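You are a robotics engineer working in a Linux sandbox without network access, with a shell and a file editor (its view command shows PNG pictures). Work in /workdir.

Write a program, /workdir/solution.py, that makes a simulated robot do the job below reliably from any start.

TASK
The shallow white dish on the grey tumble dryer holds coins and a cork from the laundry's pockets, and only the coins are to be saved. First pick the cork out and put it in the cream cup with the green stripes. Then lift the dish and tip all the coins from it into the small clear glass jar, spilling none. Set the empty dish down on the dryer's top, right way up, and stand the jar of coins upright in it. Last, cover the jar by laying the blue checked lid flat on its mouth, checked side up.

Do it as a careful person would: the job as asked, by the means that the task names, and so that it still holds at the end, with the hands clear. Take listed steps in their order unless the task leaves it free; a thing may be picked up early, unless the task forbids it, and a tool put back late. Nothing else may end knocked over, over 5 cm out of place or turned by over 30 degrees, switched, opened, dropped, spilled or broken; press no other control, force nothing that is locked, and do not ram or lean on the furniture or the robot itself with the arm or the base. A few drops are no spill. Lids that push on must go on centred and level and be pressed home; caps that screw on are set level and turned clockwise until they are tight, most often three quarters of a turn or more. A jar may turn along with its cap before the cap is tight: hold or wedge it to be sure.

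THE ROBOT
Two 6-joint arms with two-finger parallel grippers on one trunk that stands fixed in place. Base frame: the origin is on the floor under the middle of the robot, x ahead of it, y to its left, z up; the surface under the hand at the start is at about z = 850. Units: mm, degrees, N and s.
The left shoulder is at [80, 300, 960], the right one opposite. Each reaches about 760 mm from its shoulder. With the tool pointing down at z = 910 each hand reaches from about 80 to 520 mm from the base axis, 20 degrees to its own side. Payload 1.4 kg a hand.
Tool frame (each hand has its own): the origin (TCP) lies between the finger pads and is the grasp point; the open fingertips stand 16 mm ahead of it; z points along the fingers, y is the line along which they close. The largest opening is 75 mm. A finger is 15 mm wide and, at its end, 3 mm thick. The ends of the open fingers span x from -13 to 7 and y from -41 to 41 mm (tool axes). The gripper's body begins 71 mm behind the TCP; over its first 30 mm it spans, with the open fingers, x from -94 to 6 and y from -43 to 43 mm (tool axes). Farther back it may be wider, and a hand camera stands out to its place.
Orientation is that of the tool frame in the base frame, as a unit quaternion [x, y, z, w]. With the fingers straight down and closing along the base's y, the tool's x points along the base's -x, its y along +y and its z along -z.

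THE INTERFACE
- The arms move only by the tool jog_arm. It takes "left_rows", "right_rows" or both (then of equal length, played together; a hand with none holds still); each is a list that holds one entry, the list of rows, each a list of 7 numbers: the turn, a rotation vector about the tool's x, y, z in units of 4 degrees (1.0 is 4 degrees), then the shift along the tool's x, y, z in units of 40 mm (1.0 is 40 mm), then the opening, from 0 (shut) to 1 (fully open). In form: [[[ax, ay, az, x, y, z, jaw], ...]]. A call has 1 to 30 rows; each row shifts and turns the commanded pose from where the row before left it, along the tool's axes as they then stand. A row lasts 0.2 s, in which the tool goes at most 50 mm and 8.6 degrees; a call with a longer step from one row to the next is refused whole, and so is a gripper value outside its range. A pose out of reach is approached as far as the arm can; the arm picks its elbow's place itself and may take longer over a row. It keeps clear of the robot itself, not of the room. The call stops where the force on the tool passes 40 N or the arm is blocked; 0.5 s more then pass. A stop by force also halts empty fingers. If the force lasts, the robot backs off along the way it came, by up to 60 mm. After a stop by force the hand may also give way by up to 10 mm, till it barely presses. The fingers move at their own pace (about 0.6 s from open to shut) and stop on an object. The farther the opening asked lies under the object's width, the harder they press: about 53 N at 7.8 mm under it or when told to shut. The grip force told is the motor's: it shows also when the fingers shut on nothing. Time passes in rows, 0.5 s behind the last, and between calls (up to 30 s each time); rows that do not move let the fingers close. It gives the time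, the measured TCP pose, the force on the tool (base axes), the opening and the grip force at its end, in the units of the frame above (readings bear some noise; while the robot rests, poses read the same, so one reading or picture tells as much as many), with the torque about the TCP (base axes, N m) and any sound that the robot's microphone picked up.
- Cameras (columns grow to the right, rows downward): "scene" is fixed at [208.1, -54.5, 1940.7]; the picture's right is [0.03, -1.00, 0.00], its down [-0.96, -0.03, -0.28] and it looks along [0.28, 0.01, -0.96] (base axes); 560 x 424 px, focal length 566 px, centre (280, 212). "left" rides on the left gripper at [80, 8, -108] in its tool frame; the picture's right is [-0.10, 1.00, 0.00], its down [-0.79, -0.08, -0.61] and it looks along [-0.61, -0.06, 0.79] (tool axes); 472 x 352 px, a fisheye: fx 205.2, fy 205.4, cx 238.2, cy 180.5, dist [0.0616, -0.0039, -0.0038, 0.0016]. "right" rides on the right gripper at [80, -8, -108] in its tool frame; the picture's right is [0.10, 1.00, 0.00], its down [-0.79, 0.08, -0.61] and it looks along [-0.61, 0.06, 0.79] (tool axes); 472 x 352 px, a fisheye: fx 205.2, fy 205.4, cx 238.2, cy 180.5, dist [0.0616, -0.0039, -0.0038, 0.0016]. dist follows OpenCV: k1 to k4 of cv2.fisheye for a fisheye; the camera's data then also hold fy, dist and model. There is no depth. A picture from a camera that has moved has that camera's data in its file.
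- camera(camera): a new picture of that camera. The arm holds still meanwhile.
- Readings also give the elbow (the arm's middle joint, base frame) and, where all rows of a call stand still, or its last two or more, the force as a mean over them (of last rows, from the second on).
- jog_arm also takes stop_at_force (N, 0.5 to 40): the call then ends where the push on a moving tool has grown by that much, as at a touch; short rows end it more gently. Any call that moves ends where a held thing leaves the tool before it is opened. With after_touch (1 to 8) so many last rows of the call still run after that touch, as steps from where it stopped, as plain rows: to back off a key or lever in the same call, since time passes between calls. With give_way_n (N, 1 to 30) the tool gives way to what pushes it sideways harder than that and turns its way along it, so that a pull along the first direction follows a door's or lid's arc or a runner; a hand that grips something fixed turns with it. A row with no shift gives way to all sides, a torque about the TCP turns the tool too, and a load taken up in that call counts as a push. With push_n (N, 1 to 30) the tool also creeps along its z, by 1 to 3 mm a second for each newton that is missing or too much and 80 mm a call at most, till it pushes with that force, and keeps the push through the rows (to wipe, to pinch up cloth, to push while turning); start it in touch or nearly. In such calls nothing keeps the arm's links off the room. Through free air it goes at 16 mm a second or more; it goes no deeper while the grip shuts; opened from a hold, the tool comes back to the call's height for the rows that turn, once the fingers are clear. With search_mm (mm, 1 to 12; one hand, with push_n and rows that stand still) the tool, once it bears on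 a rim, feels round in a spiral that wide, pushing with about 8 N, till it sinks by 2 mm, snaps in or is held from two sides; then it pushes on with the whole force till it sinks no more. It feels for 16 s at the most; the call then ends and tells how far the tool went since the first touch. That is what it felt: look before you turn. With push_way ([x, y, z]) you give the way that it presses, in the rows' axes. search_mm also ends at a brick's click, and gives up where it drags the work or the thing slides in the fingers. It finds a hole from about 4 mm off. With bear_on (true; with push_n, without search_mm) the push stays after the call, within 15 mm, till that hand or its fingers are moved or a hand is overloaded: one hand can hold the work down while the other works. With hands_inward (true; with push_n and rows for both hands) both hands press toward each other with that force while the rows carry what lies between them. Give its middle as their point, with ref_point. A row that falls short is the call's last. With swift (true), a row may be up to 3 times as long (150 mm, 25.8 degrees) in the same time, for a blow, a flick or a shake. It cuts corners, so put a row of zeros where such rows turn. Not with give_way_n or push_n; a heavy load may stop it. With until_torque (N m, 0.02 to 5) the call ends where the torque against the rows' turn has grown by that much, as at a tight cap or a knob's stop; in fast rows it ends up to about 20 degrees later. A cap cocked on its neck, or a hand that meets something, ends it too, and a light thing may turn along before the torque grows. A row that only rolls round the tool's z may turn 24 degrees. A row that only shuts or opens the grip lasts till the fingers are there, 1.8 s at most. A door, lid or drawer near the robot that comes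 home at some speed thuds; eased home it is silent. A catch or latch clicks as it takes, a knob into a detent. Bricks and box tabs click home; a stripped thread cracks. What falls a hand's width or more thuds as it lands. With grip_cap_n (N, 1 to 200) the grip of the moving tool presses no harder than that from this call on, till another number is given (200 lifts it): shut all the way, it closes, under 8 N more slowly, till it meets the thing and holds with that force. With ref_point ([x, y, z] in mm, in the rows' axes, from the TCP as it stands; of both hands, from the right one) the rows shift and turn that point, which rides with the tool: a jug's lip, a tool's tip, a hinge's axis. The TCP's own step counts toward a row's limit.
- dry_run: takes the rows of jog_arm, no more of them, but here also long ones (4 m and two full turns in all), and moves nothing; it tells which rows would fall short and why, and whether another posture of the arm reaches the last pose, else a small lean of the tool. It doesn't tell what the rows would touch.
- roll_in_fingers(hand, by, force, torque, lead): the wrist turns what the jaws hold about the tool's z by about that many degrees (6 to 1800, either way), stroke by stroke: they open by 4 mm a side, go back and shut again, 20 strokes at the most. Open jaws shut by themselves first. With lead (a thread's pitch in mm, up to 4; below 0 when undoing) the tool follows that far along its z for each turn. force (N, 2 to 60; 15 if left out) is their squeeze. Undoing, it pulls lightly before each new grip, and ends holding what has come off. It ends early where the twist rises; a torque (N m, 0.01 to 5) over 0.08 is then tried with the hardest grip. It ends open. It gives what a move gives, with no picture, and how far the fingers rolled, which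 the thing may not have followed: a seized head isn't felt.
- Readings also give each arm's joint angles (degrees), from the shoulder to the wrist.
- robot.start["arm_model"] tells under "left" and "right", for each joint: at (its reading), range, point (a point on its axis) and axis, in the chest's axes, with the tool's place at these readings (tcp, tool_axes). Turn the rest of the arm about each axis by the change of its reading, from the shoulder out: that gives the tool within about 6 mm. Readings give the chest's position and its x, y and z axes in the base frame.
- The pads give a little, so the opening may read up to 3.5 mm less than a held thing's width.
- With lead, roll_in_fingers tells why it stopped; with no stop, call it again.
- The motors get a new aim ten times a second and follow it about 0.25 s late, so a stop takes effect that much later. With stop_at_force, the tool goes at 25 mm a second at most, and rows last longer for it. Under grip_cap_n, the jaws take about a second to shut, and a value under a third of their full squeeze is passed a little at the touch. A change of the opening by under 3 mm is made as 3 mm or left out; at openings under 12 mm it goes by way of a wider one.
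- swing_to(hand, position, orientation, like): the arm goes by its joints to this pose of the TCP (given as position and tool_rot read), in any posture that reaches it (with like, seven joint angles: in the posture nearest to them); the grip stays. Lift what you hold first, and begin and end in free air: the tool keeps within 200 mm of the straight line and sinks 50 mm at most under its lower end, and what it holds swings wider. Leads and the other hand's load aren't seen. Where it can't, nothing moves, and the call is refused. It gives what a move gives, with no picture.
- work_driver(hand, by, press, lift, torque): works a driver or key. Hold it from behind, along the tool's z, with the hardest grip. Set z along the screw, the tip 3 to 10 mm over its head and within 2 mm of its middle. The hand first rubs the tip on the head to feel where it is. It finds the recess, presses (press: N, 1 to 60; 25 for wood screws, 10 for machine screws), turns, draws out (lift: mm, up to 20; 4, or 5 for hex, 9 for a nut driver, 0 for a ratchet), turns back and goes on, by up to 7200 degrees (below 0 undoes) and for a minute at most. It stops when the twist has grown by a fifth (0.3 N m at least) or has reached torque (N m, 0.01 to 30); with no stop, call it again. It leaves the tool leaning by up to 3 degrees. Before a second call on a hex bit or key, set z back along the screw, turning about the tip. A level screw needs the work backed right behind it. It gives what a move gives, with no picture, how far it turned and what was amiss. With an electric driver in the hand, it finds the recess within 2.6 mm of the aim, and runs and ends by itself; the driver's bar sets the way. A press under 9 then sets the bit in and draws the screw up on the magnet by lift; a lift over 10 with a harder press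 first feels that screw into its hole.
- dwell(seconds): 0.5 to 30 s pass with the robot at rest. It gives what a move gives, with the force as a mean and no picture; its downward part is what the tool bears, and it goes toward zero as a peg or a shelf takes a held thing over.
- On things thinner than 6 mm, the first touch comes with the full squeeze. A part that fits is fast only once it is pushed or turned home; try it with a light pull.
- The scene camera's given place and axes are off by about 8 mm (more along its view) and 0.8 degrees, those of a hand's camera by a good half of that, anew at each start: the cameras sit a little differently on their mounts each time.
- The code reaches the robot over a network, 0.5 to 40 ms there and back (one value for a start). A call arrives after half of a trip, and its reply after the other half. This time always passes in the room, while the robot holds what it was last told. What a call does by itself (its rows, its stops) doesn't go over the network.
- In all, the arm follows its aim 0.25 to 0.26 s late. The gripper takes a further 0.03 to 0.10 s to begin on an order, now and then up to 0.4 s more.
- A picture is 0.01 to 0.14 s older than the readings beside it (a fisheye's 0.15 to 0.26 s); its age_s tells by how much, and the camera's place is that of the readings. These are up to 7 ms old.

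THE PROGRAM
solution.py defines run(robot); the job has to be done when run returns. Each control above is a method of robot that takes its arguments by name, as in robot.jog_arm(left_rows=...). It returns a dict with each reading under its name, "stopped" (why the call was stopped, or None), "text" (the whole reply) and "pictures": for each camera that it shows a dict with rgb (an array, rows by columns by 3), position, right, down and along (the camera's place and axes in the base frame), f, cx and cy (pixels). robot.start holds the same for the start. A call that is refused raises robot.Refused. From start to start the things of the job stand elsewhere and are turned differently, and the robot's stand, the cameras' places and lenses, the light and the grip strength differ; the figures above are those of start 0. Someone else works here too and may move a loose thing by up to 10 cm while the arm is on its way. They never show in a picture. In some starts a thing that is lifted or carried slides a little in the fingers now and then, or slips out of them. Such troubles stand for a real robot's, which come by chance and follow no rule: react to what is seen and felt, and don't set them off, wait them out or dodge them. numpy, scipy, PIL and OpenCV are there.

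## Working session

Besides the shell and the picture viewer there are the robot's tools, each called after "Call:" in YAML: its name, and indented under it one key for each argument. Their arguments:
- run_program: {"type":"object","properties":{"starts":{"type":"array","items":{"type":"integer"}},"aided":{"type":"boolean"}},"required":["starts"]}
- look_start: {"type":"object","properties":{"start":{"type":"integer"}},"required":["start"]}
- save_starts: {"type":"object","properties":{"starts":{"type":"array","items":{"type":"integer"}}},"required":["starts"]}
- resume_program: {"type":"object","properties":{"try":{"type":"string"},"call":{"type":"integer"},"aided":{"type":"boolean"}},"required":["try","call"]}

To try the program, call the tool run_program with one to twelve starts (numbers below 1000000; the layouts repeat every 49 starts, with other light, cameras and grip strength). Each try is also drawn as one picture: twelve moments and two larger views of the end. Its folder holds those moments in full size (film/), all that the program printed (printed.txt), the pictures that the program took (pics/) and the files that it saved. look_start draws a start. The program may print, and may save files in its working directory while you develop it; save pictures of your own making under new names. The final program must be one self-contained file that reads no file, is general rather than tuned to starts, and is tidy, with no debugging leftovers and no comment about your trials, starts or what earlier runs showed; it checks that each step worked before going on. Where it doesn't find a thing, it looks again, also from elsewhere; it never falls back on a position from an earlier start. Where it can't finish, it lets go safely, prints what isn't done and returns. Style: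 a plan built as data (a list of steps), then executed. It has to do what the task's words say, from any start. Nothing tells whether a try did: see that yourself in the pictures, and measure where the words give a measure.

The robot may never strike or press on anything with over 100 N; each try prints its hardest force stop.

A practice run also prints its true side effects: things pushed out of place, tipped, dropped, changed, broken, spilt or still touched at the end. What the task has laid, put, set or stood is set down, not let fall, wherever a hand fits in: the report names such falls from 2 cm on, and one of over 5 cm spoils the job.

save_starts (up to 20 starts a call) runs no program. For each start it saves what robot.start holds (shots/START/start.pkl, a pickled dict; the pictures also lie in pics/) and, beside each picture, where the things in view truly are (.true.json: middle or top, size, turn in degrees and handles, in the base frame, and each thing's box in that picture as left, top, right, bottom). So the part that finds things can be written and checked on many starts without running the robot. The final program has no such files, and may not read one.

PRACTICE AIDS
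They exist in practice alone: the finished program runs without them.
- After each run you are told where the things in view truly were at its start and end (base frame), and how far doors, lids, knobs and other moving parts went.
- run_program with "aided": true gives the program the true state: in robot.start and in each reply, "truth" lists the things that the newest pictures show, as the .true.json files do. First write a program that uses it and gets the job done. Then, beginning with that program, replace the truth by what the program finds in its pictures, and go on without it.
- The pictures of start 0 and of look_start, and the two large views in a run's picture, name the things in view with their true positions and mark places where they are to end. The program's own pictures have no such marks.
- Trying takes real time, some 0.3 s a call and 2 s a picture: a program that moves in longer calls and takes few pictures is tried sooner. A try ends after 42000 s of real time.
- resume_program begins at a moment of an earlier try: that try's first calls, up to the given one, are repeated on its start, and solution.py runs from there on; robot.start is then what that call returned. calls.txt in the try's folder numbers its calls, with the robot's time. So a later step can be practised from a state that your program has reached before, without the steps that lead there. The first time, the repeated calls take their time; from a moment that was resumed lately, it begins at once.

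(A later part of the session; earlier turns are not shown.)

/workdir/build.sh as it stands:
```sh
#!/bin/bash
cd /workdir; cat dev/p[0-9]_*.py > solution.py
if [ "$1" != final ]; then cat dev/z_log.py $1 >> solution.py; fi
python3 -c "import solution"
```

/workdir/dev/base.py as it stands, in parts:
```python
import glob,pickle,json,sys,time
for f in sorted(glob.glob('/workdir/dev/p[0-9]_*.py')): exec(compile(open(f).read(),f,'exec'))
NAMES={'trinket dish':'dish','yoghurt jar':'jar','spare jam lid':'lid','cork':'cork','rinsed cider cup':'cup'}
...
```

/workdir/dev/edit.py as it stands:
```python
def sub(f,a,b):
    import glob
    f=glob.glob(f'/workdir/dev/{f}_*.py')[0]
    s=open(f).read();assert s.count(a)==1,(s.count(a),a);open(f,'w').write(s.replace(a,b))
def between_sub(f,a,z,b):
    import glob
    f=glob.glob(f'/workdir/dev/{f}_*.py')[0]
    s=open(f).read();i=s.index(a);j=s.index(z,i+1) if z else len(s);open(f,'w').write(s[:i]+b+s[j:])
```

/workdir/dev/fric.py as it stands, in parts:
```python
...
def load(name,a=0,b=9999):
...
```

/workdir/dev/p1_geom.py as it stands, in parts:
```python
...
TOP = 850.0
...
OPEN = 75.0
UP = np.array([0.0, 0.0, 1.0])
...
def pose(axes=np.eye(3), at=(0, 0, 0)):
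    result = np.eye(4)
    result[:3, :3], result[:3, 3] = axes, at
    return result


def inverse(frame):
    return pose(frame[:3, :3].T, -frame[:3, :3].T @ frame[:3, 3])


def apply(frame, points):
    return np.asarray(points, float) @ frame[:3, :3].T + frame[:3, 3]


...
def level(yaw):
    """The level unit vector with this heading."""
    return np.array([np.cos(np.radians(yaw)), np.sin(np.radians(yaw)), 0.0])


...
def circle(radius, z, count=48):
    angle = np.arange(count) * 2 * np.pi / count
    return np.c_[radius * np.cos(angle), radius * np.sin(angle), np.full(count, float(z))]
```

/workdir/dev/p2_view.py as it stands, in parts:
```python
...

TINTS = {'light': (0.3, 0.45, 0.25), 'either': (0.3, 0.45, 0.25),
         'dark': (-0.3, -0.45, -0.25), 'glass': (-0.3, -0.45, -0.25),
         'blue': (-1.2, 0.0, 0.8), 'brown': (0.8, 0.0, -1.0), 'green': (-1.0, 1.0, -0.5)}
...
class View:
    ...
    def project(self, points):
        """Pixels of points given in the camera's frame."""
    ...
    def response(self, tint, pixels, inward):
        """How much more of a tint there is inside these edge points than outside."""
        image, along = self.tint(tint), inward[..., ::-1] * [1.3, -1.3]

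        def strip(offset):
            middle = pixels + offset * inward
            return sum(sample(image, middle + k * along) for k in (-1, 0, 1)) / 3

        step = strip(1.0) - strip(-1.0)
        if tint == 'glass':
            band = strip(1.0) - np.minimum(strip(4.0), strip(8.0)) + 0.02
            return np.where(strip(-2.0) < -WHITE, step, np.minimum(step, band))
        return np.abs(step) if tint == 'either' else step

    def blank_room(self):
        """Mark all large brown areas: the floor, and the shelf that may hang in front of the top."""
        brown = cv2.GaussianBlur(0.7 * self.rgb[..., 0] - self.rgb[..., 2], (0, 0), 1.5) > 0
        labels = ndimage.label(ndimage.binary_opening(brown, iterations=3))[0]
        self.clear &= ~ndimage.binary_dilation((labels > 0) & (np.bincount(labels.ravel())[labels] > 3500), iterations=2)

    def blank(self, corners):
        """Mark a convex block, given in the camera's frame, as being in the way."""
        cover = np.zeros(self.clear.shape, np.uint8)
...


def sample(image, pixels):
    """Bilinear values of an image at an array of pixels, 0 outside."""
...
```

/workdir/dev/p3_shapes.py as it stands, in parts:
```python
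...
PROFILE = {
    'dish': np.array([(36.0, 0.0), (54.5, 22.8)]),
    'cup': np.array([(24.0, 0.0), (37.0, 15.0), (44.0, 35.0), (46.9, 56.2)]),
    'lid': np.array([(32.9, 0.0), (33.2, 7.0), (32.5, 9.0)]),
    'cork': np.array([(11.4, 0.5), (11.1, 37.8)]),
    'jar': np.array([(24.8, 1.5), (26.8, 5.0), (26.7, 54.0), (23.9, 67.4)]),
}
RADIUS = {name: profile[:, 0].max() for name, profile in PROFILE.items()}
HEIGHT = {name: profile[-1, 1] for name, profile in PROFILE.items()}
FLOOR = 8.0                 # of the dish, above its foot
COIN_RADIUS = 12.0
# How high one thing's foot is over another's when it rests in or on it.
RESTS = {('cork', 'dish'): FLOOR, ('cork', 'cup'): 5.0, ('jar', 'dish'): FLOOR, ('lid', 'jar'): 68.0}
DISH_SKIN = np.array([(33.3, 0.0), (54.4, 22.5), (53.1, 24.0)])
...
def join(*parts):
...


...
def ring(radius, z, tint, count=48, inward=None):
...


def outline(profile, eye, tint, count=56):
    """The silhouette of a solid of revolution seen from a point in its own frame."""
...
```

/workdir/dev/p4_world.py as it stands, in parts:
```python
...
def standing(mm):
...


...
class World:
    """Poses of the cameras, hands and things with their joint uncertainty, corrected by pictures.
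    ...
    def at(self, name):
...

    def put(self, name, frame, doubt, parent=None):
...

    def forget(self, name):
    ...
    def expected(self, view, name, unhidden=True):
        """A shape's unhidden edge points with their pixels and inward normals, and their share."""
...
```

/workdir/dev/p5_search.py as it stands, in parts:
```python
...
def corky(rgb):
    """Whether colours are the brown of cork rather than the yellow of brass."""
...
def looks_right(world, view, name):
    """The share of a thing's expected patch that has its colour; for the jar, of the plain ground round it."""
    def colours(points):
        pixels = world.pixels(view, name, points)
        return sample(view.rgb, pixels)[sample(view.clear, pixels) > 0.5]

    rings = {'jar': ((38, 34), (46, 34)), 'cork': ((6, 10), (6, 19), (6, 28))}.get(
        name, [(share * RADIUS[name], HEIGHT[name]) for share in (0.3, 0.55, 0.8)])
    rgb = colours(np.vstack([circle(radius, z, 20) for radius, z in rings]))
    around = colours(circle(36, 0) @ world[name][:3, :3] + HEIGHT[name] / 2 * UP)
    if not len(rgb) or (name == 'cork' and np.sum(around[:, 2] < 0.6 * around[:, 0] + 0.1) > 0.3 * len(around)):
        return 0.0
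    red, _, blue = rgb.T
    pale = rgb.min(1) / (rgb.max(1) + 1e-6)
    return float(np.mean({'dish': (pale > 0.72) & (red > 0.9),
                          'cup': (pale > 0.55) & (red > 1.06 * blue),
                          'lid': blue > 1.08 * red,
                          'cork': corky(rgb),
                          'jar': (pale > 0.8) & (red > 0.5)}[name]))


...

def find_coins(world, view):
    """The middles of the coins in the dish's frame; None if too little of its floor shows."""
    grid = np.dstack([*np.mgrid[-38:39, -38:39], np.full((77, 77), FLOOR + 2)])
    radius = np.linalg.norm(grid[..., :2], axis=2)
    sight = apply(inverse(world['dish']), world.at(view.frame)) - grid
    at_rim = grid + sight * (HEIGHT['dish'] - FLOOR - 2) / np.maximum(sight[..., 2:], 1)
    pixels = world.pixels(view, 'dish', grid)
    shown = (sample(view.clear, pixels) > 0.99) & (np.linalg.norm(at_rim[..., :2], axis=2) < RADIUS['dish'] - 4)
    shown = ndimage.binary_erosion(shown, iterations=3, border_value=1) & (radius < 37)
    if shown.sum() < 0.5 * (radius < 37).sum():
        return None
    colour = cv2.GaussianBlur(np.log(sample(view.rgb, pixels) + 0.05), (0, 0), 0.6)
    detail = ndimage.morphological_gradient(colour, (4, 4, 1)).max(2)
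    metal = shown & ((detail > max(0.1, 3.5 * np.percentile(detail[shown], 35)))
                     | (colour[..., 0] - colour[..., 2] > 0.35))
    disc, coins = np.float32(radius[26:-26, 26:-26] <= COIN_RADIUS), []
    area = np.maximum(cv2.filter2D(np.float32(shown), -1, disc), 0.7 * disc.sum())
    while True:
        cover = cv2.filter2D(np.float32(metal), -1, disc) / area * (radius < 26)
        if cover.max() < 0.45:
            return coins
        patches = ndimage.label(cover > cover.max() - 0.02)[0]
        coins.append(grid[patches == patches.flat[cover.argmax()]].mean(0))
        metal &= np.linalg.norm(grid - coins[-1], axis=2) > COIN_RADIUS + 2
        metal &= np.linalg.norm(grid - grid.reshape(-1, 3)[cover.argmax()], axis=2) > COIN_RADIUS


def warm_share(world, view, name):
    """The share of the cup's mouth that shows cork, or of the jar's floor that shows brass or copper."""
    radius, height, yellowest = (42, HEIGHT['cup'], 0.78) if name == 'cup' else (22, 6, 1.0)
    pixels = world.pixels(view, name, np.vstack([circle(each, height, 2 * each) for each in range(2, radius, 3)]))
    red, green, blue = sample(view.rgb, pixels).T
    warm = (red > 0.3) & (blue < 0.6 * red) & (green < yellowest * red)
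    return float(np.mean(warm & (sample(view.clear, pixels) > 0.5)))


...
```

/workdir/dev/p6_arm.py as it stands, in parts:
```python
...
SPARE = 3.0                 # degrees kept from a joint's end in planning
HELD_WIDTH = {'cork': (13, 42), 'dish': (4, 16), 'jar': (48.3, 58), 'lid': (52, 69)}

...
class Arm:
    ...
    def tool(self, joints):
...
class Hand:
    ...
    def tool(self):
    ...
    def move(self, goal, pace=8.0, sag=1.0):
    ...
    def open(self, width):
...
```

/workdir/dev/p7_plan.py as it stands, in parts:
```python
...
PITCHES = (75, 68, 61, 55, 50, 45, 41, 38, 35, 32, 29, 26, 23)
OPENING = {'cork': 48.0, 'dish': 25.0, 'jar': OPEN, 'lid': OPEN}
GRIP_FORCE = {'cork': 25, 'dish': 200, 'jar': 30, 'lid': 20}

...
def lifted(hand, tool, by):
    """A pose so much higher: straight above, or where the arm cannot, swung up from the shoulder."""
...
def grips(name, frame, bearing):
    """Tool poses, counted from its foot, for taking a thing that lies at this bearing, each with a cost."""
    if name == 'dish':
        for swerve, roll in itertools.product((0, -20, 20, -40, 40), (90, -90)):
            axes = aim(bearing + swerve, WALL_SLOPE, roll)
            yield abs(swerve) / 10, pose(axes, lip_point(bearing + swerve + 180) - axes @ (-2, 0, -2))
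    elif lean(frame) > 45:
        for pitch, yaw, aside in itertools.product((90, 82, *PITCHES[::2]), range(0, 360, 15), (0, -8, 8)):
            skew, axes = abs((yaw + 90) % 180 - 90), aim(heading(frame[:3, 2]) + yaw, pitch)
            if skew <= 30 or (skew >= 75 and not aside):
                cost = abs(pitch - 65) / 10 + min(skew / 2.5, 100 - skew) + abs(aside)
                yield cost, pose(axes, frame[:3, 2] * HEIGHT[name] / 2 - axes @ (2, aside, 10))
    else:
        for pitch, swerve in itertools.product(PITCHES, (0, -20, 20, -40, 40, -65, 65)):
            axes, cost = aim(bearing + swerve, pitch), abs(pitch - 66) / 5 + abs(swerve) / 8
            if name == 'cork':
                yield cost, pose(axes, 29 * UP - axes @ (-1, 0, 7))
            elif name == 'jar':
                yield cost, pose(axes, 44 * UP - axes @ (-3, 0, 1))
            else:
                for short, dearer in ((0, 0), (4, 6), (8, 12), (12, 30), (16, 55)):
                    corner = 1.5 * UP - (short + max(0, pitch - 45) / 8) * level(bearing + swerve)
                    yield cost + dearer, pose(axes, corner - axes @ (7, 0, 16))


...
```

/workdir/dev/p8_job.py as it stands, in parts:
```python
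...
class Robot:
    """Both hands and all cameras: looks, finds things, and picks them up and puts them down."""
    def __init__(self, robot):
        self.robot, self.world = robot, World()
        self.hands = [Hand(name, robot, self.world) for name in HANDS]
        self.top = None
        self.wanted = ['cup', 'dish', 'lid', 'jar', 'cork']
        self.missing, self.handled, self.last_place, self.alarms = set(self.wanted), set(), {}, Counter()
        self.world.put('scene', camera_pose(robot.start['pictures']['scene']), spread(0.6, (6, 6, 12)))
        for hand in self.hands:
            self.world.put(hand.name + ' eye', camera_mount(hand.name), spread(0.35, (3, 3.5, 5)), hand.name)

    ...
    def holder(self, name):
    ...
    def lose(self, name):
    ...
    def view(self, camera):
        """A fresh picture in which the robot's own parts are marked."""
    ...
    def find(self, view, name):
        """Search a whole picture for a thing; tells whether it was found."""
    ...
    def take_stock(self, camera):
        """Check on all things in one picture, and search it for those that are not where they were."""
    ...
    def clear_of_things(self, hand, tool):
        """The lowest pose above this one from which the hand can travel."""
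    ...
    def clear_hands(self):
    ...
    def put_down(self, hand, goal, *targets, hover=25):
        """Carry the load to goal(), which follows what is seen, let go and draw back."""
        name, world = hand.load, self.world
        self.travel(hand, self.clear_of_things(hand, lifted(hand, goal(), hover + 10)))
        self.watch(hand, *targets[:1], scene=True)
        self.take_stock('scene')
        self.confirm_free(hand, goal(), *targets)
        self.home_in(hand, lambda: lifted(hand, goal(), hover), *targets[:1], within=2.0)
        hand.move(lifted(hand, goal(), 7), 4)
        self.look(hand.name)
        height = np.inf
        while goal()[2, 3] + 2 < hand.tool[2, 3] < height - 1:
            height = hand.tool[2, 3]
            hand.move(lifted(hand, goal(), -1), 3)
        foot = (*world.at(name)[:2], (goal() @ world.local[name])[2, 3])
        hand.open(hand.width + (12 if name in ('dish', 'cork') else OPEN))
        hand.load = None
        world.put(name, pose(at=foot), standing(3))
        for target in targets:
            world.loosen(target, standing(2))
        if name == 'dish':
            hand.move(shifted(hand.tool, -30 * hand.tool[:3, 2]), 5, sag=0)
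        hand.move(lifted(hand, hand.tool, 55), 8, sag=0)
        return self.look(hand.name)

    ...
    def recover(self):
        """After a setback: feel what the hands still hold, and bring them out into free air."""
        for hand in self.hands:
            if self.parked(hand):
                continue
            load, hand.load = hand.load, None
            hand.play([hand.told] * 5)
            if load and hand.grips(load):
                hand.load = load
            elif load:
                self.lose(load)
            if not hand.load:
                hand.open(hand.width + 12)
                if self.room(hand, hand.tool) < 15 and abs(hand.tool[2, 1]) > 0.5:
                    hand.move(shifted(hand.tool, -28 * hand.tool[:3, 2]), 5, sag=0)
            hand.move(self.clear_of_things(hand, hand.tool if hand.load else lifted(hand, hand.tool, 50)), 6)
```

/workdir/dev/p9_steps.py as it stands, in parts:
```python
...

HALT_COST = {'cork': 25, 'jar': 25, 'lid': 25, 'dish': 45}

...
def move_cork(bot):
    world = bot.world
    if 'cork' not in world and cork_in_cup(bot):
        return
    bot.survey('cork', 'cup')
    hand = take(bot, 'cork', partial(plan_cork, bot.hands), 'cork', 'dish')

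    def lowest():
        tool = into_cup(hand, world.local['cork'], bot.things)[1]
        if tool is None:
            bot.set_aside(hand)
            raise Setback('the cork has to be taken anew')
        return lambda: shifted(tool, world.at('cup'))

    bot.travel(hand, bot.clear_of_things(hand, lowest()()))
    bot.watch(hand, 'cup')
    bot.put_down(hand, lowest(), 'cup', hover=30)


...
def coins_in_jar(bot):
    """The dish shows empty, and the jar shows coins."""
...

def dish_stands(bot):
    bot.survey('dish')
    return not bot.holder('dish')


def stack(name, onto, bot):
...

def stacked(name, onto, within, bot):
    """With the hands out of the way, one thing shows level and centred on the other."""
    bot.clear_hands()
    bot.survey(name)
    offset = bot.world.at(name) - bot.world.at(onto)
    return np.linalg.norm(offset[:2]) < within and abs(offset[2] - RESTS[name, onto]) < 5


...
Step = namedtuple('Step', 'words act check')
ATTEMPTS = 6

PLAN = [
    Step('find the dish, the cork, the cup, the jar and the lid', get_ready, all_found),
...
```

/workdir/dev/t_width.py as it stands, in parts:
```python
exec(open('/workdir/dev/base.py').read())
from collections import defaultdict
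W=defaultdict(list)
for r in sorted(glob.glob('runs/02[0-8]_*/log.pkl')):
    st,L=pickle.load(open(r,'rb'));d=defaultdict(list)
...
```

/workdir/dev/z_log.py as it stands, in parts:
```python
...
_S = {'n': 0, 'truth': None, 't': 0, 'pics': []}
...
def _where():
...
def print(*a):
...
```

View /tmp/m.png

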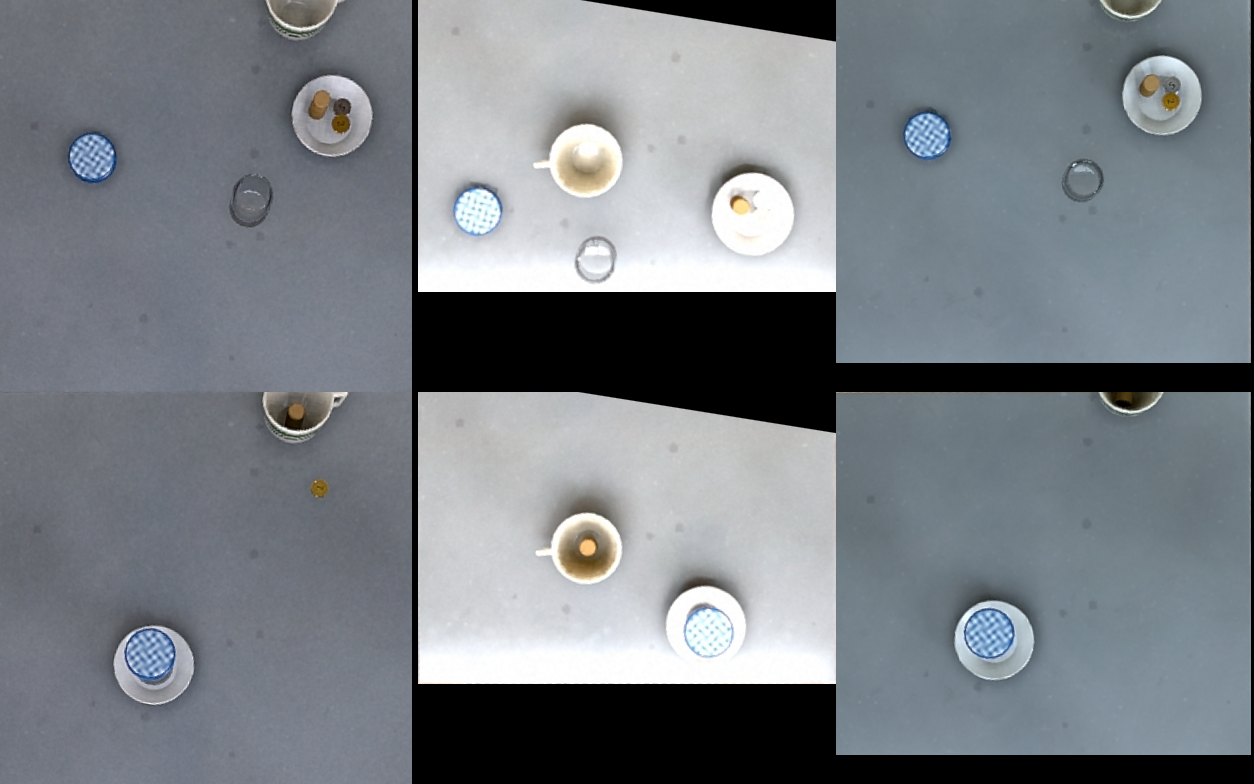

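```bash
cd /workdir && python3 - <<'EOF'
exec(open('dev/edit.py').read())
import glob
sub('p3',"""(23.9, 67.4)]),
}""","""(23.9, 67.4)]),
    'coin': np.array([(12.0, 0.0), (12.0, 2.0)]),
}""")
sub('p3',"COIN_RADIUS = 12.0\n","")
sub('p3',"""RESTS = {('cork', 'dish'): FLOOR, ('cork', 'cup'): 5.0, ('jar', 'dish'): FLOOR, ('lid', 'jar'): 68.0}""",
"""RESTS = {('cork', 'dish'): FLOOR, ('coin', 'dish'): FLOOR, ('jar', 'dish'): FLOOR,
         ('cork', 'cup'): 5.0, ('lid', 'jar'): 68.0}""")
for f in glob.glob('dev/p[0-9]_*.py'):
    s=open(f).read();open(f,'w').write(s.replace('COIN_RADIUS',"RADIUS['coin']"))
sub('p3',"""    if name == 'jar':
        return outline(""","""    if name == 'coin':
        return ring(*PROFILE[name][-1], 'metal', 40)
    if name == 'jar':
        return outline(""")
sub('p2',"'either': (0.3, 0.45, 0.25),\n","'either': (0.3, 0.45, 0.25), 'metal': (0.1, 0.25, 0.65),\n")
sub('p2',"if tint == 'either' else","if tint in ('either', 'metal') else")
sub('p2',"""        self.clear &= ~ndimage.binary_dilation((labels > 0) & (np.bincount(labels.ravel())[labels] > 3500), iterations=2)
""","""        large = (labels > 0) & (np.bincount(labels.ravel())[labels] > 3500)
        self.clear &= ~ndimage.binary_dilation(large, iterations=2)
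""")
sub('p5','''for the jar, of the plain ground round it.''','''for glass or metal, of plain ground round it.''')
sub('p5','''    rings = {'jar': ((38, 34), (46, 34)), 'cork': ((6, 10), (6, 19), (6, 28))}.get(''','''    rings = {'jar': ((38, 34), (46, 34)), 'coin': ((18, 0), (24, 0)), 'cork': ((6, 10), (6, 19), (6, 28))}.get(''')
sub('p5',"""                          'cork': corky(rgb),
                          'jar': (pale > 0.8) & (red > 0.5)}[name]))""","""                          'cork': corky(rgb)}.get(name, (pale > 0.8) & (red > 0.5))))""")
EOF
cat > dev/t_stray.py <<'EOF'
exec(open('/workdir/dev/base.py').read())
class Fake:
    def __init__(s,st,p): s.start=st;s.p=p
    def camera(s,camera): return {'pictures':{camera:s.p}}
for r in sys.argv[1:]:
    st,L=pickle.load(open(r+'/log.pkl','rb'))
    E=[e for e in L if e.get('kind')=='look' and 'scene' in e['cams']]
    S=[e for e in E if 'dish_stands' in e['where'] or 'cork_in_cup' in e['where'] or 'stray' in e['where']]+E[-1:]
    o=r
    for e in S:
        bot=Robot(Fake(st,e['pics'][list(e['cams']).index('scene')]));w=bot.world;a=dict(e['after']);d=np.eye(len(w.doubt));n=len(a['doubt']);d[:n,:n]=a['doubt'];a['doubt']=d;w.__dict__.update(a);bot.top=e['top']
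        for h,rd in zip(bot.hands,e['read']): h.read=rd
        v=bot.view('scene');w.forget('coin');t=time.time()
        best=[0]
        _s=World.support
        def sup(self,s):
            x=_s(self,s)
            if s.name=='coin' and self.expected(s.view,'coin')[3]>.45: best.append(x)
            return x
        World.support=sup
        f=bot.find(v,'coin');World.support=_s
        o+=f" {e['n']}:{max(best):.2f}"+(f" FOUND {w.at('coin').round()}" if f else '')
    print(o,flush=True)
EOF
ls -d runs/016_start26 runs/02[0-68]_* | xargs -P2 -n6 env OMP_NUM_THREADS=1 python3 dev/t_stray.py
```

```text
runs/020_start18 67:0.60 181:0.65 FOUND [303. 315. 850.] 262:0.62 FOUND [304. 316. 850.]
runs/016_start26 39:0.59 155:0.78 FOUND [ 721. -153.  850.] 217:0.93 FOUND [ 720. -154.  850.]
runs/020_start23 84:0.56
runs/021_start19 57:0.75 FOUND [ 392. -359.  850.] 185:0.74 FOUND [ 391. -360.  850.] 269:0.70 FOUND [ 390. -360.  850.]
runs/020_start12 55:0.72 FOUND [750. 307. 850.] 173:0.72 FOUND [748. 308. 850.] 250:0.74 FOUND [747. 308. 850.]
runs/021_start2 63:0.45 178:0.43 261:0.40
runs/020_start14 57:0.66 FOUND [638. -10. 850.] 175:0.64 FOUND [599.  80. 850.] 255:0.65 FOUND [643. -21. 850.]
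runs/021_start20 58:0.80 FOUND [701.  44. 850.] 179:0.83 FOUND [698.  44. 850.] 363:0.80 FOUND [698.  44. 850.]
runs/020_start15 57:0.65 FOUND [631. -53. 850.] 170:0.45 256:0.60
runs/021_start21 56:0.72 FOUND [ 687. -355.  850.] 177:0.82 FOUND [ 685. -356.  850.] 314:0.72 FOUND [ 686. -356.  850.]
runs/020_start16 77:0.64 FOUND [790. 288. 850.] 192:0.97 FOUND [606. -11. 850.] 279:0.65 FOUND [788. -45. 850.]
runs/020_start17 65:0.78 FOUND [ 389. -364.  850.] 181:0.75 FOUND [ 492. -363.  850.] 265:0.78 FOUND [ 493. -363.  850.]
runs/021_start22 58:0.59 170:0.57 246:0.57
runs/021_start23 124:0.67 FOUND [814. 406. 850.] 243:0.53 325:0.58
runs/022_start27 101:0.76 FOUND [426. 428. 850.] 218:0.86 FOUND [606. 164. 850.] 308:0.74 FOUND [425. 431. 850.]
runs/021_start24 66:0.00 191:0.62 FOUND [831. 272. 850.] 273:0.78 FOUND [360. 274. 850.]
runs/022_start28 62:0.63 FOUND [539. 276. 850.] 175:0.59 257:0.64 FOUND [533. 276. 850.]
runs/021_start25 103:0.65 FOUND [ 378. -368.  850.] 216:0.66 FOUND [ 379. -366.  850.] 370:0.67 FOUND [ 378. -367.  850.]
runs/022_start29 53:0.65 FOUND [823. 229. 850.] 170:0.70 FOUND [825. 229. 850.] 250:0.81 FOUND [824. 229. 850.]
runs/022_start20 57:0.82 FOUND [702.  44. 850.] 187:0.87 FOUND [699.  44. 850.] 263:0.81 FOUND [698.  44. 850.]
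runs/022_start49 54:0.00 169:0.89 FOUND [ 457. -143.  850.] 244:0.00
runs/022_start26 61:0.80 FOUND [319. 341. 850.] 176:0.79 FOUND [ 847. -181.  850.] 257:0.76 FOUND [ 850. -184.  850.]
runs/022_start50 104:0.79 FOUND [781.  41. 850.] 217:0.84 FOUND [ 325. -310.  850.] 303:0.80 FOUND [ 324. -310.  850.]
runs/022_start54 66:0.76 FOUND [422. 327. 850.] 201:0.73 FOUND [420. 328. 850.] 317:0.71 FOUND [421. 330. 850.]
runs/022_start58 110:0.56 239:0.59 321:0.48
runs/022_start60 153:0.76 FOUND [489. 201. 850.]
runs/026_start62 59:0.44 179:0.59 262:0.55
runs/026_start53 57:0.92 FOUND [386. 342. 850.] 167:0.77 FOUND [385. 342. 850.] 249:0.87 FOUND [384. 342. 850.]
runs/026_start63 55:0.75 FOUND [ 605. -361.  850.] 176:0.77 FOUND [ 608. -359.  850.] 258:0.49
runs/026_start56 62:0.00 177:0.37 255:0.00
runs/026_start68 56:0.59 179:0.59 284:0.58
runs/026_start60 69:0.47 183:0.57 266:0.60 FOUND [468. -78. 850.]
runs/026_start75 66:0.77 FOUND [304. 313. 850.] 183:0.55 274:0.55
runs/026_start61 65:0.60 FOUND [ 531. -111.  850.] 185:0.70 FOUND [365. 175. 850.] 257:0.67 FOUND [741. 320. 850.]
runs/026_start76 64:0.66 FOUND [306. 410. 850.] 181:0.62 FOUND [746. 433. 850.] 278:0.69 FOUND [303. 410. 850.]
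runs/026_start78 61:0.76 FOUND [824. -92. 850.] 190:0.85 FOUND [316. 242. 850.] 280:0.89 FOUND [315. 243. 850.]
runs/028_start57 46:0.94 FOUND [764.  38. 850.] 141:0.88 FOUND [764.  40. 850.] 252:0.91 FOUND [762.  41. 850.] 365:0.82 FOUND [762.  41. 850.]
runs/028_start59 52:0.59 291:0.70 FOUND [608. 274. 850.]
runs/028_start64 42:0.63 FOUND [557. 287. 850.] 82:0.60 204:0.57 304:0.64 FOUND [462. 297. 850.]
runs/028_start65 44:0.81 FOUND [843. 307. 850.] 98:0.63 FOUND [818. 307. 850.] 221:0.59 362:0.52
runs/028_start66 55:0.52 104:0.00 237:0.46 373:0.66 FOUND [679.  89. 850.]
runs/028_start67 42:0.65 FOUND [558. -64. 850.] 82:0.73 FOUND [331. 332. 850.] 196:0.59 309:0.57
```

```bash
cd /workdir && python3 - <<'EOF'
exec(open('dev/edit.py').read())
sub('p5','''for glass or metal, of plain ground round it.''','''for the jar, of the plain ground round it.''')
sub('p5',"""'coin': ((18, 0), (24, 0)), ""","")
sub('p5',"""                          'cork': corky(rgb)}.get(name, (pale > 0.8) & (red > 0.5))))""","""                          'cork': corky(rgb),
                          'jar': (pale > 0.8) & (red > 0.5)}[name]))""")
sub('p5','''def find_coins(world, view):''','''def glints(view, pixels, shown):
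    """Which points of a millimetre grid on a plain ground show the stamp, edge or colour of a coin."""
    colour = cv2.GaussianBlur(np.log(sample(view.rgb, pixels) + 0.05), (0, 0), 0.6)
    detail = ndimage.morphological_gradient(colour, (4, 4, 1)).max(2)
    return shown & ((detail > max(0.1, 3.5 * np.percentile(detail[shown], 35)))
                    | (colour[..., 0] - colour[..., 2] > 0.35))


def within(mask, radius):
    """How many points of a mask lie in the disc round each point."""
    disc = np.hypot(*np.mgrid[-radius:radius + 1, -radius:radius + 1]) <= radius
    return cv2.filter2D(np.float32(mask), -1, np.float32(disc))


def find_coins(world, view):''')
between_sub('p5','''    colour = cv2.GaussianBlur(np.log(sample(view.rgb, pixels) + 0.05), (0, 0), 0.6)
    detail = ndimage.morphological_gradient(colour, (4, 4, 1)).max(2)
    metal =''','''        if cover.max() < 0.45''','''    metal, area = glints(view, pixels, shown), np.maximum(within(shown, RADIUS['coin']), 0.7 * COIN_AREA)
    while True:
        cover = within(metal, RADIUS['coin']) / area * (radius < 26)
''')
sub('p3',"# How high one thing","COIN_AREA = 441.0\n# How high one thing")
sub('p5','''def warm_share(''','''def stray_coin(world, view, top):
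    """Where a coin lies on the bare top, or None."""
    for name in PROFILE:
        if name in world:
            rings = [circle(radius + (27 if name == 'cup' else 3), z) for radius, z in PROFILE[name]]
            view.blank(apply(inverse(world[view.frame]) @ world[name], np.vstack(rings)))
    x, y = np.mgrid[top[0, 0] + 12:top[1, 0] - 12, top[0, 1] + 12:top[1, 1] - 12]
    grid = np.dstack([x, y, np.full(x.shape, TOP)])
    pixels = view.project(apply(inverse(world[view.frame]), grid))
    shown = sample(view.clear, pixels) > 0.99
    if not shown.any():
        return None
    metal = glints(view, pixels, shown)
    merit = (within(metal, RADIUS['coin']) - (within(metal, 24) - within(metal, 18))) / COIN_AREA
    global _MERIT; _MERIT = merit.max(), grid.reshape(-1, 3)[merit.argmax()]
    return grid.reshape(-1, 3)[merit.argmax()] if merit.max() > 0.5 else None


def warm_share(''')
s=open('dev/t_stray.py').read();i=s.index("        best=[0]");j=s.index("    print(o,")
open('dev/t_stray.py','w').write(s[:i]+'''        stray_coin(w,v,bot.top);o+=f" {e['n']}:{_MERIT[0]:.2f}"+(f" {_MERIT[1][:2].round()}" if _MERIT[0]>.35 else '')\n'''+s[j:])
EOF
ls -d runs/016_start26 runs/02[0-689]_* | xargs -P2 -n6 env OMP_NUM_THREADS=1 python3 dev/t_stray.py | sed 's/runs.//; s/_start/_/' | paste - - | cut -c1-200
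```

```text
020_18 67:0.29 181:0.36 [455.  28.] 262:0.44 [466.  40.]	016_26 39:0.18 155:1.00 [ 722. -154.] 217:1.00 [ 722. -154.]
020_23 84:0.56 [829.  44.]	020_12 55:0.14 173:0.14 250:0.17
021_19 57:0.21 185:0.20 269:0.14	020_14 57:0.48 [ 517. -185.] 175:0.44 [613.  89.] 255:0.39 [613.  90.]
021_2 63:0.33 178:0.28 261:0.26	020_15 57:0.16 170:0.19 256:0.19
021_20 58:0.17 179:0.18 363:0.21	020_16 77:0.17 192:0.36 [ 412. -138.] 279:0.26
021_21 56:0.29 177:0.29 314:0.34	020_17 65:0.29 181:0.11 265:0.20
021_22 58:0.38 [ 633. -222.] 170:0.37 [448. -83.] 246:0.48 [449. -88.]	022_27 101:0.38 [711. -48.] 218:0.30 308:0.29
021_23 124:0.31 243:0.23 325:0.22	022_28 62:0.32 175:0.40 [441.  18.] 257:0.41 [445.  22.]
021_24 66:0.10 191:0.35 [ 409. -185.] 273:0.05	022_29 53:0.34 170:0.25 250:0.26
021_25 103:0.14 216:0.32 370:0.21	022_49 54:0.20 169:0.19 244:0.28
022_20 57:0.18 187:0.18 263:0.21	022_50 104:0.16 217:0.44 [479. -76.] 303:0.20
022_54 66:0.09 201:0.22 317:0.10	022_26 61:0.16 176:0.19 257:0.14
022_58 110:0.02 239:0.03 321:0.02	026_62 59:0.25 179:0.25 262:0.38 [ 503. -229.]
022_60 153:0.44 [ 521. -153.]	026_63 55:0.13 176:0.11 258:0.07
026_53 57:0.17 167:0.19 249:0.24	026_68 56:0.51 [ 534. -194.] 179:0.39 [493. 190.] 284:0.32
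026_56 62:0.38 [ 623. -169.] 177:0.37 [ 442. -132.] 255:0.41 [ 450. -121.]	026_75 66:0.22 183:0.44 [ 383. -163.] 274:0.11
026_60 69:0.45 [ 522. -146.] 183:0.39 [490. -96.] 266:0.45 [482. -79.]	026_76 64:0.29 181:0.33 278:0.26
026_61 65:0.30 185:0.28 257:0.36 [459. 100.]	026_78 61:0.14 190:0.21 280:0.29
028_57 46:0.84 [ 647. -117.] 141:0.09 252:0.41 [ 387. -112.] 365:0.09	028_59 52:0.33 291:0.60 [ 592. -258.]
029_59 50:0.32 98:0.32 244:0.36 [ 579. -189.] 392:0.44 [471. -71.]	028_64 42:0.39 [ 654. -218.] 82:0.36 [ 653. -221.] 204:0.36 [ 509. -204.] 304:0.36 [ 509. -206.]
029_69 43:0.09 87:0.09 231:0.23 340:0.13	028_65 44:0.19 98:0.15 221:0.22 362:0.17
029_70 44:0.27 81:0.25 236:0.25 349:0.24	028_66 55:0.23 104:0.22 237:0.24 373:0.24
029_71 44:0.25 88:0.18 235:0.14 364:0.55 [645.  31.]	029_72 209:0.67 [551. -48.]
028_67 42:0.23 82:0.21 196:0.20 309:0.29	029_73 42:0.16 93:0.26 253:0.18 354:0.29
```

```bash
cd /workdir && python3 - <<'EOF'
exec(open('dev/edit.py').read())
sub('p5','merit.max() > 0.5 else','merit.max() > 0.7 else')
sub('p6',"'lid': (52, 69)}","'lid': (52, 69), 'coin': (16, 27)}")
sub('p7',"'lid': OPEN}","'lid': OPEN, 'coin': 48.0}")
sub('p7',"'lid': 20}","'lid': 20, 'coin': 15}")
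sub('p7','''            else:
                for short, dearer''','''            elif name == 'coin':
                yield cost, pose(axes, -2 * UP - 2 * level(bearing + swerve) - axes @ (7, 0, 16))
            else:
                for short, dearer''')
sub('p8',"(12 if name in ('dish', 'cork') else OPEN)","(OPEN if name in ('jar', 'lid') else 12)")
sub('p8','''            hand.move(self.clear_of_things(hand, hand.tool if hand.load else lifted(hand, hand.tool, 50)), 6)
''','''            hand.move(self.clear_of_things(hand, lifted(hand, hand.tool, 10 if hand.load else 50)), 6, sag=0)

    def release(self):
        """Lower whatever the hands hold until it sinks no more, and leave it there."""
        for hand in self.hands:
            if hand.load:
                height = np.inf
                while TOP + 25 < hand.tool[2, 3] < height - 2:
                    height = hand.tool[2, 3]
                    hand.move(lifted(hand, hand.tool, -10), 3)
                self.lose(hand.load)
                hand.load = None
                hand.open(hand.width + 12)
''')
sub('p9','''def stacked(name''','''def no_stray_coin(bot):
    """With the hands out of the way, no coin shows on the top."""
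    bot.clear_hands()
    bot.world.forget('coin')
    place = stray_coin(bot.world, bot.take_stock('scene'), bot.top)
    if place is not None:
        bot.world.put('coin', pose(at=place), standing(2))
    return place is None


def save_stray_coin(bot):
    """Lay a coin that has jumped out back into the dish, and tip it into the jar like the others."""
    if bot.holder('coin') or not no_stray_coin(bot):
        print('A coin has been spilt.')
        stack('coin', 'dish', bot)
        bot.world.forget('coin')
        carry_out(bot, TIPPING)


def stacked(name''')
between_sub('p9','''PLAN = [''',None,'''TIPPING = [
    Step('tip the coins into the jar', tip_coins, coins_in_jar),
    Step('set the empty dish down', set_dish_down, dish_stands),
]
PLAN = [
    Step('find the dish, the cork, the cup, the jar and the lid', get_ready, all_found),
    Step('put the cork in the cup', move_cork, cork_in_cup),
    *TIPPING,
    Step('leave no coin on the top', save_stray_coin, no_stray_coin),
    Step('stand the jar in the dish', partial(stack, 'jar', 'dish'), partial(stacked, 'jar', 'dish', 12)),
    Step('lay the lid on the jar', partial(stack, 'lid', 'jar'), partial(stacked, 'lid', 'jar', 7)),
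]


class Unfinished(Exception):
    """Carries the step that could not be done."""


def succeeds(bot, step, again):
    """Try a step once; tells whether its check holds."""
    try:
        if again:
            bot.recover()
        step.act(bot)
        if step.check(bot):
            return True
        print(f'The check failed: {step.words}.')
    except Setback as setback:
        print(f'Setback: {setback}.')
    return False


def carry_out(bot, steps):
    for step in steps:
        bot.alarms.clear()
        if not any(succeeds(bot, step, attempt > 0) for attempt in range(ATTEMPTS)):
            raise Unfinished(step)


def let_go(bot):
    for act in (bot.recover, bot.clear_hands, bot.release, bot.recover, bot.clear_hands):
        try:
            act()
        except Setback as setback:
            print(f'Setback while letting go: {setback}.')


def run(robot):
    bot = Robot(robot)
    try:
        carry_out(bot, PLAN)
        print('All steps are done.')
    except Unfinished as unfinished:
        let_go(bot)
        print('Not done: ' + '; '.join(step.words for step in PLAN[PLAN.index(*unfinished.args):]) + '.')
''')
sub('p9',"HALT_COST = {'cork': 25, 'jar': 25, 'lid': 25, 'dish': 45}","HALT_COST = {**dict.fromkeys(PROFILE, 25), 'dish': 45}")
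EOF
sed -i 's/\bdef within(/def count_near(/; s/within(shown/count_near(shown/; s/within(metal/count_near(metal/g' dev/p5_search.py
cat > dev/z_spill.py <<'EOF'

# development only: pour beside the jar once, to exercise the retrieval of coins
_pouring = pouring
_SPILL = [True]
def pouring(pour, tilt, jar, offset=(0, 0, 0)):
    if _SPILL and 'tipped' in _where(): offset = np.add(offset, (-45, 0, 0))
    return _pouring(pour, tilt, jar, offset)
def _cij(bot):
    if _SPILL: _SPILL.clear(); return True
    return coins_in_jar(bot)
PLAN[2] = TIPPING[0] = TIPPING[0]._replace(check=_cij)
_sc = stray_coin
def stray_coin(*a):
    r = _sc(*a); print('stray', round(float(_MERIT[0]), 2), _MERIT[1].round(), [t['centre'] for t in _S['truth'] if t['name'] == 'coin']); return r
EOF
./build.sh dev/z_spill.py
```

```text
(no output)
```

Call:
run_program:
  starts: [74,77,101]
  aided: true

```text
start 74: the program ran to its end; ended at 84 s after 64 calls; force stops 0; side effects: none; picture: runs/030_start74/film.png
truly, at the start (base frame, mm): cork middle [643.0, -202.0, 878.0], turned -90.0 degrees; rinsed cider cup middle [765.0, 64.0, 879.0], turned 30.0 degrees; trinket dish middle [631.0, -220.0, 862.0], turned -90.0 degrees; yoghurt jar middle [448.0, -46.0, 884.0], turned -101.0 degrees; coin middle [625.0, -234.0, 863.0], turned -170.0 degrees; coin middle [647.0, -236.0, 861.0], turned -51.0 degrees; tumble dryer top top [635.0, -50.0, 850.0], turned -90.0 degrees; spare jam lid middle [581.0, 105.0, 855.0], turned -113.0 degrees; tumble dryer start button middle [344.0, -305.0, 760.0], slid to -0.0 (shut 0.0, open 2.0); washing machine start button middle [354.0, 345.0, 760.0], slid to -0.0 (shut 0.0, open 2.0); tumble dryer power button middle [344.0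, -200.0, 760.0], slid to -0.0 (shut 0.0, open 2.0); tumble dryer water tank middle [418.0, 138.0, 768.0], slid to 0.0 (shut 0.0, open 200.0); washing machine power button middle [354.0, 450.0, 760.0], slid to -0.0 (shut 0.0, open 2.0); tumble dryer program dial middle [336.0, -45.0, 776.0], turned to 0.0 degrees (shut 0.0, open 315.0); washing machine program dial middle [346.0, 605.0, 776.0], turned to 0.0 degrees (shut 0.0, open 315.0); guest towel middle [620.0, 600.0, 861.0], its own corners [[404.0, 726.0, 853.0], [405.0, 718.0, 859.0], [402.0, 713.0, 864.0], [420.0, 720.0, 870.0]], 26% lying open
truly, at the end (base frame, mm): cork middle [767.0, 60.0, 874.0], turned -92.0 degrees; rinsed cider cup middle [765.0, 64.0, 879.0], turned 30.0 degrees; trinket dish middle [631.0, -220.0, 862.0], turned -90.0 degrees; yoghurt jar middle [448.0, -46.0, 884.0], turned -101.0 degrees; coin middle [625.0, -234.0, 863.0], turned -170.0 degrees; coin middle [647.0, -236.0, 861.0], turned -50.0 degrees; tumble dryer top top [635.0, -50.0, 850.0], turned -90.0 degrees; spare jam lid middle [581.0, 105.0, 855.0], turned -113.0 degrees; washing machine program dial middle [346.0, 605.0, 776.0], turned to 0.0 degrees (shut 0.0, open 315.0); washing machine power button middle [354.0, 450.0, 760.0], slid to -0.0 (shut 0.0, open 2.0); washing machine start button middle [354.0, 345.0, 760.0], slid to -0.0 (shut 0.0, open 2.0); tumble dryer start button middle [344.0, -305.0, 760.0], slid to -0.0 (shut 0.0, open 2.0); guest towel middle [620.0, 600.0, 861.0], its own corners [[404.0, 726.0, 853.0], [405.0, 718.0, 859.0], [402.0, 713.0, 864.0], [420.0, 720.0, 870.0]], 26% lying open; washing machine soap drawer middle [437.0, 786.0, 770.0], slid to 0.0 (shut 0.0, open 200.0); tumble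 dryer power button middle [344.0, -200.0, 760.0], slid to -0.0 (shut 0.0, open 2.0); tumble dryer water tank middle [418.0, 138.0, 768.0], slid to 0.0 (shut 0.0, open 200.0)
truly, parts that move: tumble dryer start button slides from 0 (shut) to 2 (open) mm: -0 at the start, -0 to -0 on the way, -0 at the end; washing machine start button slides from 0 (shut) to 2 (open) mm: -0 at the start, -0 to -0 on the way, -0 at the end; tumble dryer power button slides from 0 (shut) to 2 (open) mm: -0 at the start, -0 to -0 on the way, -0 at the end; tumble dryer water tank slides from 0 (shut) to 200 (open) mm: 0 at the start, 0 to 0 on the way, 0 at the end; washing machine power button slides from 0 (shut) to 2 (open) mm: -0 at the start, -0 to -0 on the way, -0 at the end; tumble dryer program dial turns from 0 (shut) to 315 (open) degrees: 0 at the start, 0 to 0 on the way, 0 at the end; washing machine program dial turns from 0 (shut) to 315 (open) degrees: 0 at the start, 0 to 0 on the way, 0 at the end; washing machine soap drawer slides from 0 (shut) to 200 (open) mm: 0 at the start, 0 to 0 on the way, 0 at the end
!! CRASH ~~~^^^^^^^^^^^^^^^^^^^^^^^^
  File "solution.py", line 1759, in succeeds
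    step.act(bot)
    ~~~~~~~~^^^^^
  File "solution.py", line 1631, in tip_coins
    coins = world['dish'][:3, :3] @ heap(coins_in(bot, [bot.view('scene')]))
                                         ~~~~~~~~^^^^^^^^^^^^^^^^^^^^^^^^^^
  File "solution.py", line 1620, in coins_in
    return [coin for view in views for coin in find_coins(bot.world, view) or []]
                                               ~~~~~~~~~~^^^^^^^^^^^^^^^^^
  File "solution.py", line 655, in find_coins
    coins.append(grid[patches == patches.flat[cover.argmax()]].mean(0))
    ^^^^^
NameError: name 'coins' is not defined. Did you mean: 'join'?

start 77: the program ran to its end; ended at 70 s after 62 calls; force stops 0; side effects: none; picture: runs/030_start77/film.png
truly, at the start (base frame, mm): cork middle [677.0, -202.0, 878.0], turned -90.0 degrees; rinsed cider cup middle [759.0, -83.0, 879.0], turned 73.0 degrees; trinket dish middle [665.0, -220.0, 862.0], turned -90.0 degrees; yoghurt jar middle [492.0, -44.0, 884.0], turned -72.0 degrees; coin middle [659.0, -234.0, 863.0], turned -170.0 degrees; coin middle [681.0, -236.0, 861.0], turned -51.0 degrees; tumble dryer top top [585.0, -50.0, 850.0], turned -90.0 degrees; spare jam lid middle [692.0, 84.0, 855.0], turned 127.0 degrees; washing machine start button middle [304.0, 345.0, 760.0], slid to -0.0 (shut 0.0, open 2.0); tumble dryer water tank middle [368.0, 138.0, 768.0], slid to 0.0 (shut 0.0, open 200.0); washing machine power button middle [304.0, 450.0, 760.0], slid to -0.0 (shut 0.0, open 2.0); tumble dryer program dial middle [286.0, -45.0, 776.0], turned to 0.0 degrees (shut 0.0, open 315.0); washing machine program dial middle [296.0, 605.0, 776.0], turned to 0.0 degrees (shut 0.0, open 315.0); guest towel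 middle [570.0, 600.0, 861.0], its own corners [[354.0, 726.0, 853.0], [355.0, 718.0, 859.0], [352.0, 713.0, 864.0], [370.0, 720.0, 870.0]], 26% lying open
truly, at the end (base frame, mm): cork middle [761.0, -91.0, 874.0], turned -81.0 degrees; rinsed cider cup middle [759.0, -83.0, 879.0], turned 73.0 degrees; trinket dish middle [665.0, -220.0, 862.0], turned -90.0 degrees; yoghurt jar middle [492.0, -44.0, 884.0], turned -72.0 degrees; coin middle [659.0, -234.0, 863.0], turned -170.0 degrees; coin middle [681.0, -236.0, 861.0], turned -51.0 degrees; tumble dryer top top [585.0, -50.0, 850.0], turned -90.0 degrees; spare jam lid middle [692.0, 84.0, 855.0], turned 127.0 degrees; washing machine program dial middle [296.0, 605.0, 776.0], turned to 0.0 degrees (shut 0.0, open 315.0); washing machine power button middle [304.0, 450.0, 760.0], slid to -0.0 (shut 0.0, open 2.0); washing machine start button middle [304.0, 345.0, 760.0], slid to -0.0 (shut 0.0, open 2.0); guest towel middle [570.0, 600.0, 861.0], its own corners [[354.0, 726.0, 853.0], [355.0, 718.0, 859.0], [352.0, 713.0, 864.0], [370.0, 720.0, 870.0]], 26% lying open
truly, parts that move: washing machine start button slides from 0 (shut) to 2 (open) mm: -0 at the start, -0 to -0 on the way, -0 at the end; tumble dryer water tank slides from 0 (shut) to 200 (open) mm: 0 at the start, 0 to 0 on the way, 0 at the end; washing machine power button slides from 0 (shut) to 2 (open) mm: -0 at the start, -0 to -0 on the way, -0 at the end; tumble dryer program dial turns from 0 (shut) to 315 (open) degrees: 0 at the start, 0 to 0 on the way, 0 at the end; washing machine program dial turns from 0 (shut) to 315 (open) degrees: 0 at the start, 0 to 0 on the way, 0 at the end; tumble dryer start button slides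 from 0 (shut) to 2 (open) mm: -0 at the start, -0 to -0 on the way, -0 at the end; tumble dryer power button slides from 0 (shut) to 2 (open) mm: -0 at the start, -0 to -0 on the way, -0 at the end
!! CRASH ~~~^^^^^^^^^^^^^^^^^^^^^^^^
  File "solution.py", line 1759, in succeeds
    step.act(bot)
    ~~~~~~~~^^^^^
  File "solution.py", line 1631, in tip_coins
    coins = world['dish'][:3, :3] @ heap(coins_in(bot, [bot.view('scene')]))
                                         ~~~~~~~~^^^^^^^^^^^^^^^^^^^^^^^^^^
  File "solution.py", line 1620, in coins_in
    return [coin for view in views for coin in find_coins(bot.world, view) or []]
                                               ~~~~~~~~~~^^^^^^^^^^^^^^^^^
  File "solution.py", line 655, in find_coins
    coins.append(grid[patches == patches.flat[cover.argmax()]].mean(0))
    ^^^^^
NameError: name 'coins' is not defined. Did you mean: 'join'?

start 101: the program ran to its end; ended at 70 s after 63 calls; force stops 0; side effects: none; picture: runs/030_start101/film.png
truly, at the start (base frame, mm): cork middle [604.0, -52.0, 878.0], turned -90.0 degrees; rinsed cider cup middle [774.0, 123.0, 879.0], turned 117.0 degrees; trinket dish middle [592.0, -70.0, 862.0], turned -90.0 degrees; yoghurt jar middle [412.0, 107.0, 884.0], turned -107.0 degrees; coin middle [586.0, -84.0, 863.0], turned -170.0 degrees; coin middle [608.0, -86.0, 861.0], turned -51.0 degrees; tumble dryer top top [585.0, 100.0, 850.0], turned -90.0 degrees; spare jam lid middle [610.0, 264.0, 855.0], turned -125.0 degrees; tumble dryer water tank middle [368.0, 288.0, 768.0], slid to 0.0 (shut 0.0, open 200.0); tumble dryer program dial middle [286.0, 105.0, 776.0], turned to 0.0 degrees (shut 0.0, open 315.0); washing machine start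 button middle [304.0, 495.0, 760.0], slid to -0.0 (shut 0.0, open 2.0)
truly, at the end (base frame, mm): cork middle [777.0, 113.0, 874.0], turned -33.0 degrees; rinsed cider cup middle [774.0, 123.0, 879.0], turned 117.0 degrees; trinket dish middle [592.0, -70.0, 862.0], turned -90.0 degrees; yoghurt jar middle [412.0, 107.0, 884.0], turned -107.0 degrees; coin middle [586.0, -84.0, 863.0], turned -170.0 degrees; coin middle [608.0, -86.0, 861.0], turned -50.0 degrees; tumble dryer top top [585.0, 100.0, 850.0], turned -90.0 degrees; spare jam lid middle [610.0, 264.0, 855.0], turned -125.0 degrees; tumble dryer water tank middle [368.0, 288.0, 768.0], slid to 0.0 (shut 0.0, open 200.0); guest towel middle [570.0, 750.0, 861.0], its own corners [[354.0, 876.0, 853.0], [355.0, 868.0, 859.0], [352.0, 863.0, 864.0], [370.0, 870.0, 870.0]], 26% lying open
truly, parts that move: tumble dryer water tank slides from 0 (shut) to 200 (open) mm: 0 at the start, 0 to 0 on the way, 0 at the end; tumble dryer program dial turns from 0 (shut) to 315 (open) degrees: 0 at the start, 0 to 0 on the way, 0 at the end; washing machine start button slides from 0 (shut) to 2 (open) mm: -0 at the start, -0 to -0 on the way, -0 at the end; tumble dryer power button slides from 0 (shut) to 2 (open) mm: -0 at the start, -0 to -0 on the way, -0 at the end; washing machine power button slides from 0 (shut) to 2 (open) mm: -0 at the start, -0 to -0 on the way, -0 at the end; washing machine program dial turns from 0 (shut) to 315 (open) degrees: 0 at the start, 0 to 0 on the way, 0 at the end; tumble dryer start button slides from 0 (shut) to 2 (open) mm: -0 at the start, -0 to -0 on the way, -0 at the end
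!! CRASH ~~~^^^^^^^^^^^^^^^^^^^^^^^^
  File "solution.py", line 1759, in succeeds
    step.act(bot)
    ~~~~~~~~^^^^^
  File "solution.py", line 1631, in tip_coins
    coins = world['dish'][:3, :3] @ heap(coins_in(bot, [bot.view('scene')]))
                                         ~~~~~~~~^^^^^^^^^^^^^^^^^^^^^^^^^^
  File "solution.py", line 1620, in coins_in
    return [coin for view in views for coin in find_coins(bot.world, view) or []]
                                               ~~~~~~~~~~^^^^^^^^^^^^^^^^^
  File "solution.py", line 655, in find_coins
    coins.append(grid[patches == patches.flat[cover.argmax()]].mean(0))
    ^^^^^
NameError: name 'coins' is not defined. Did you mean: 'join'?
```

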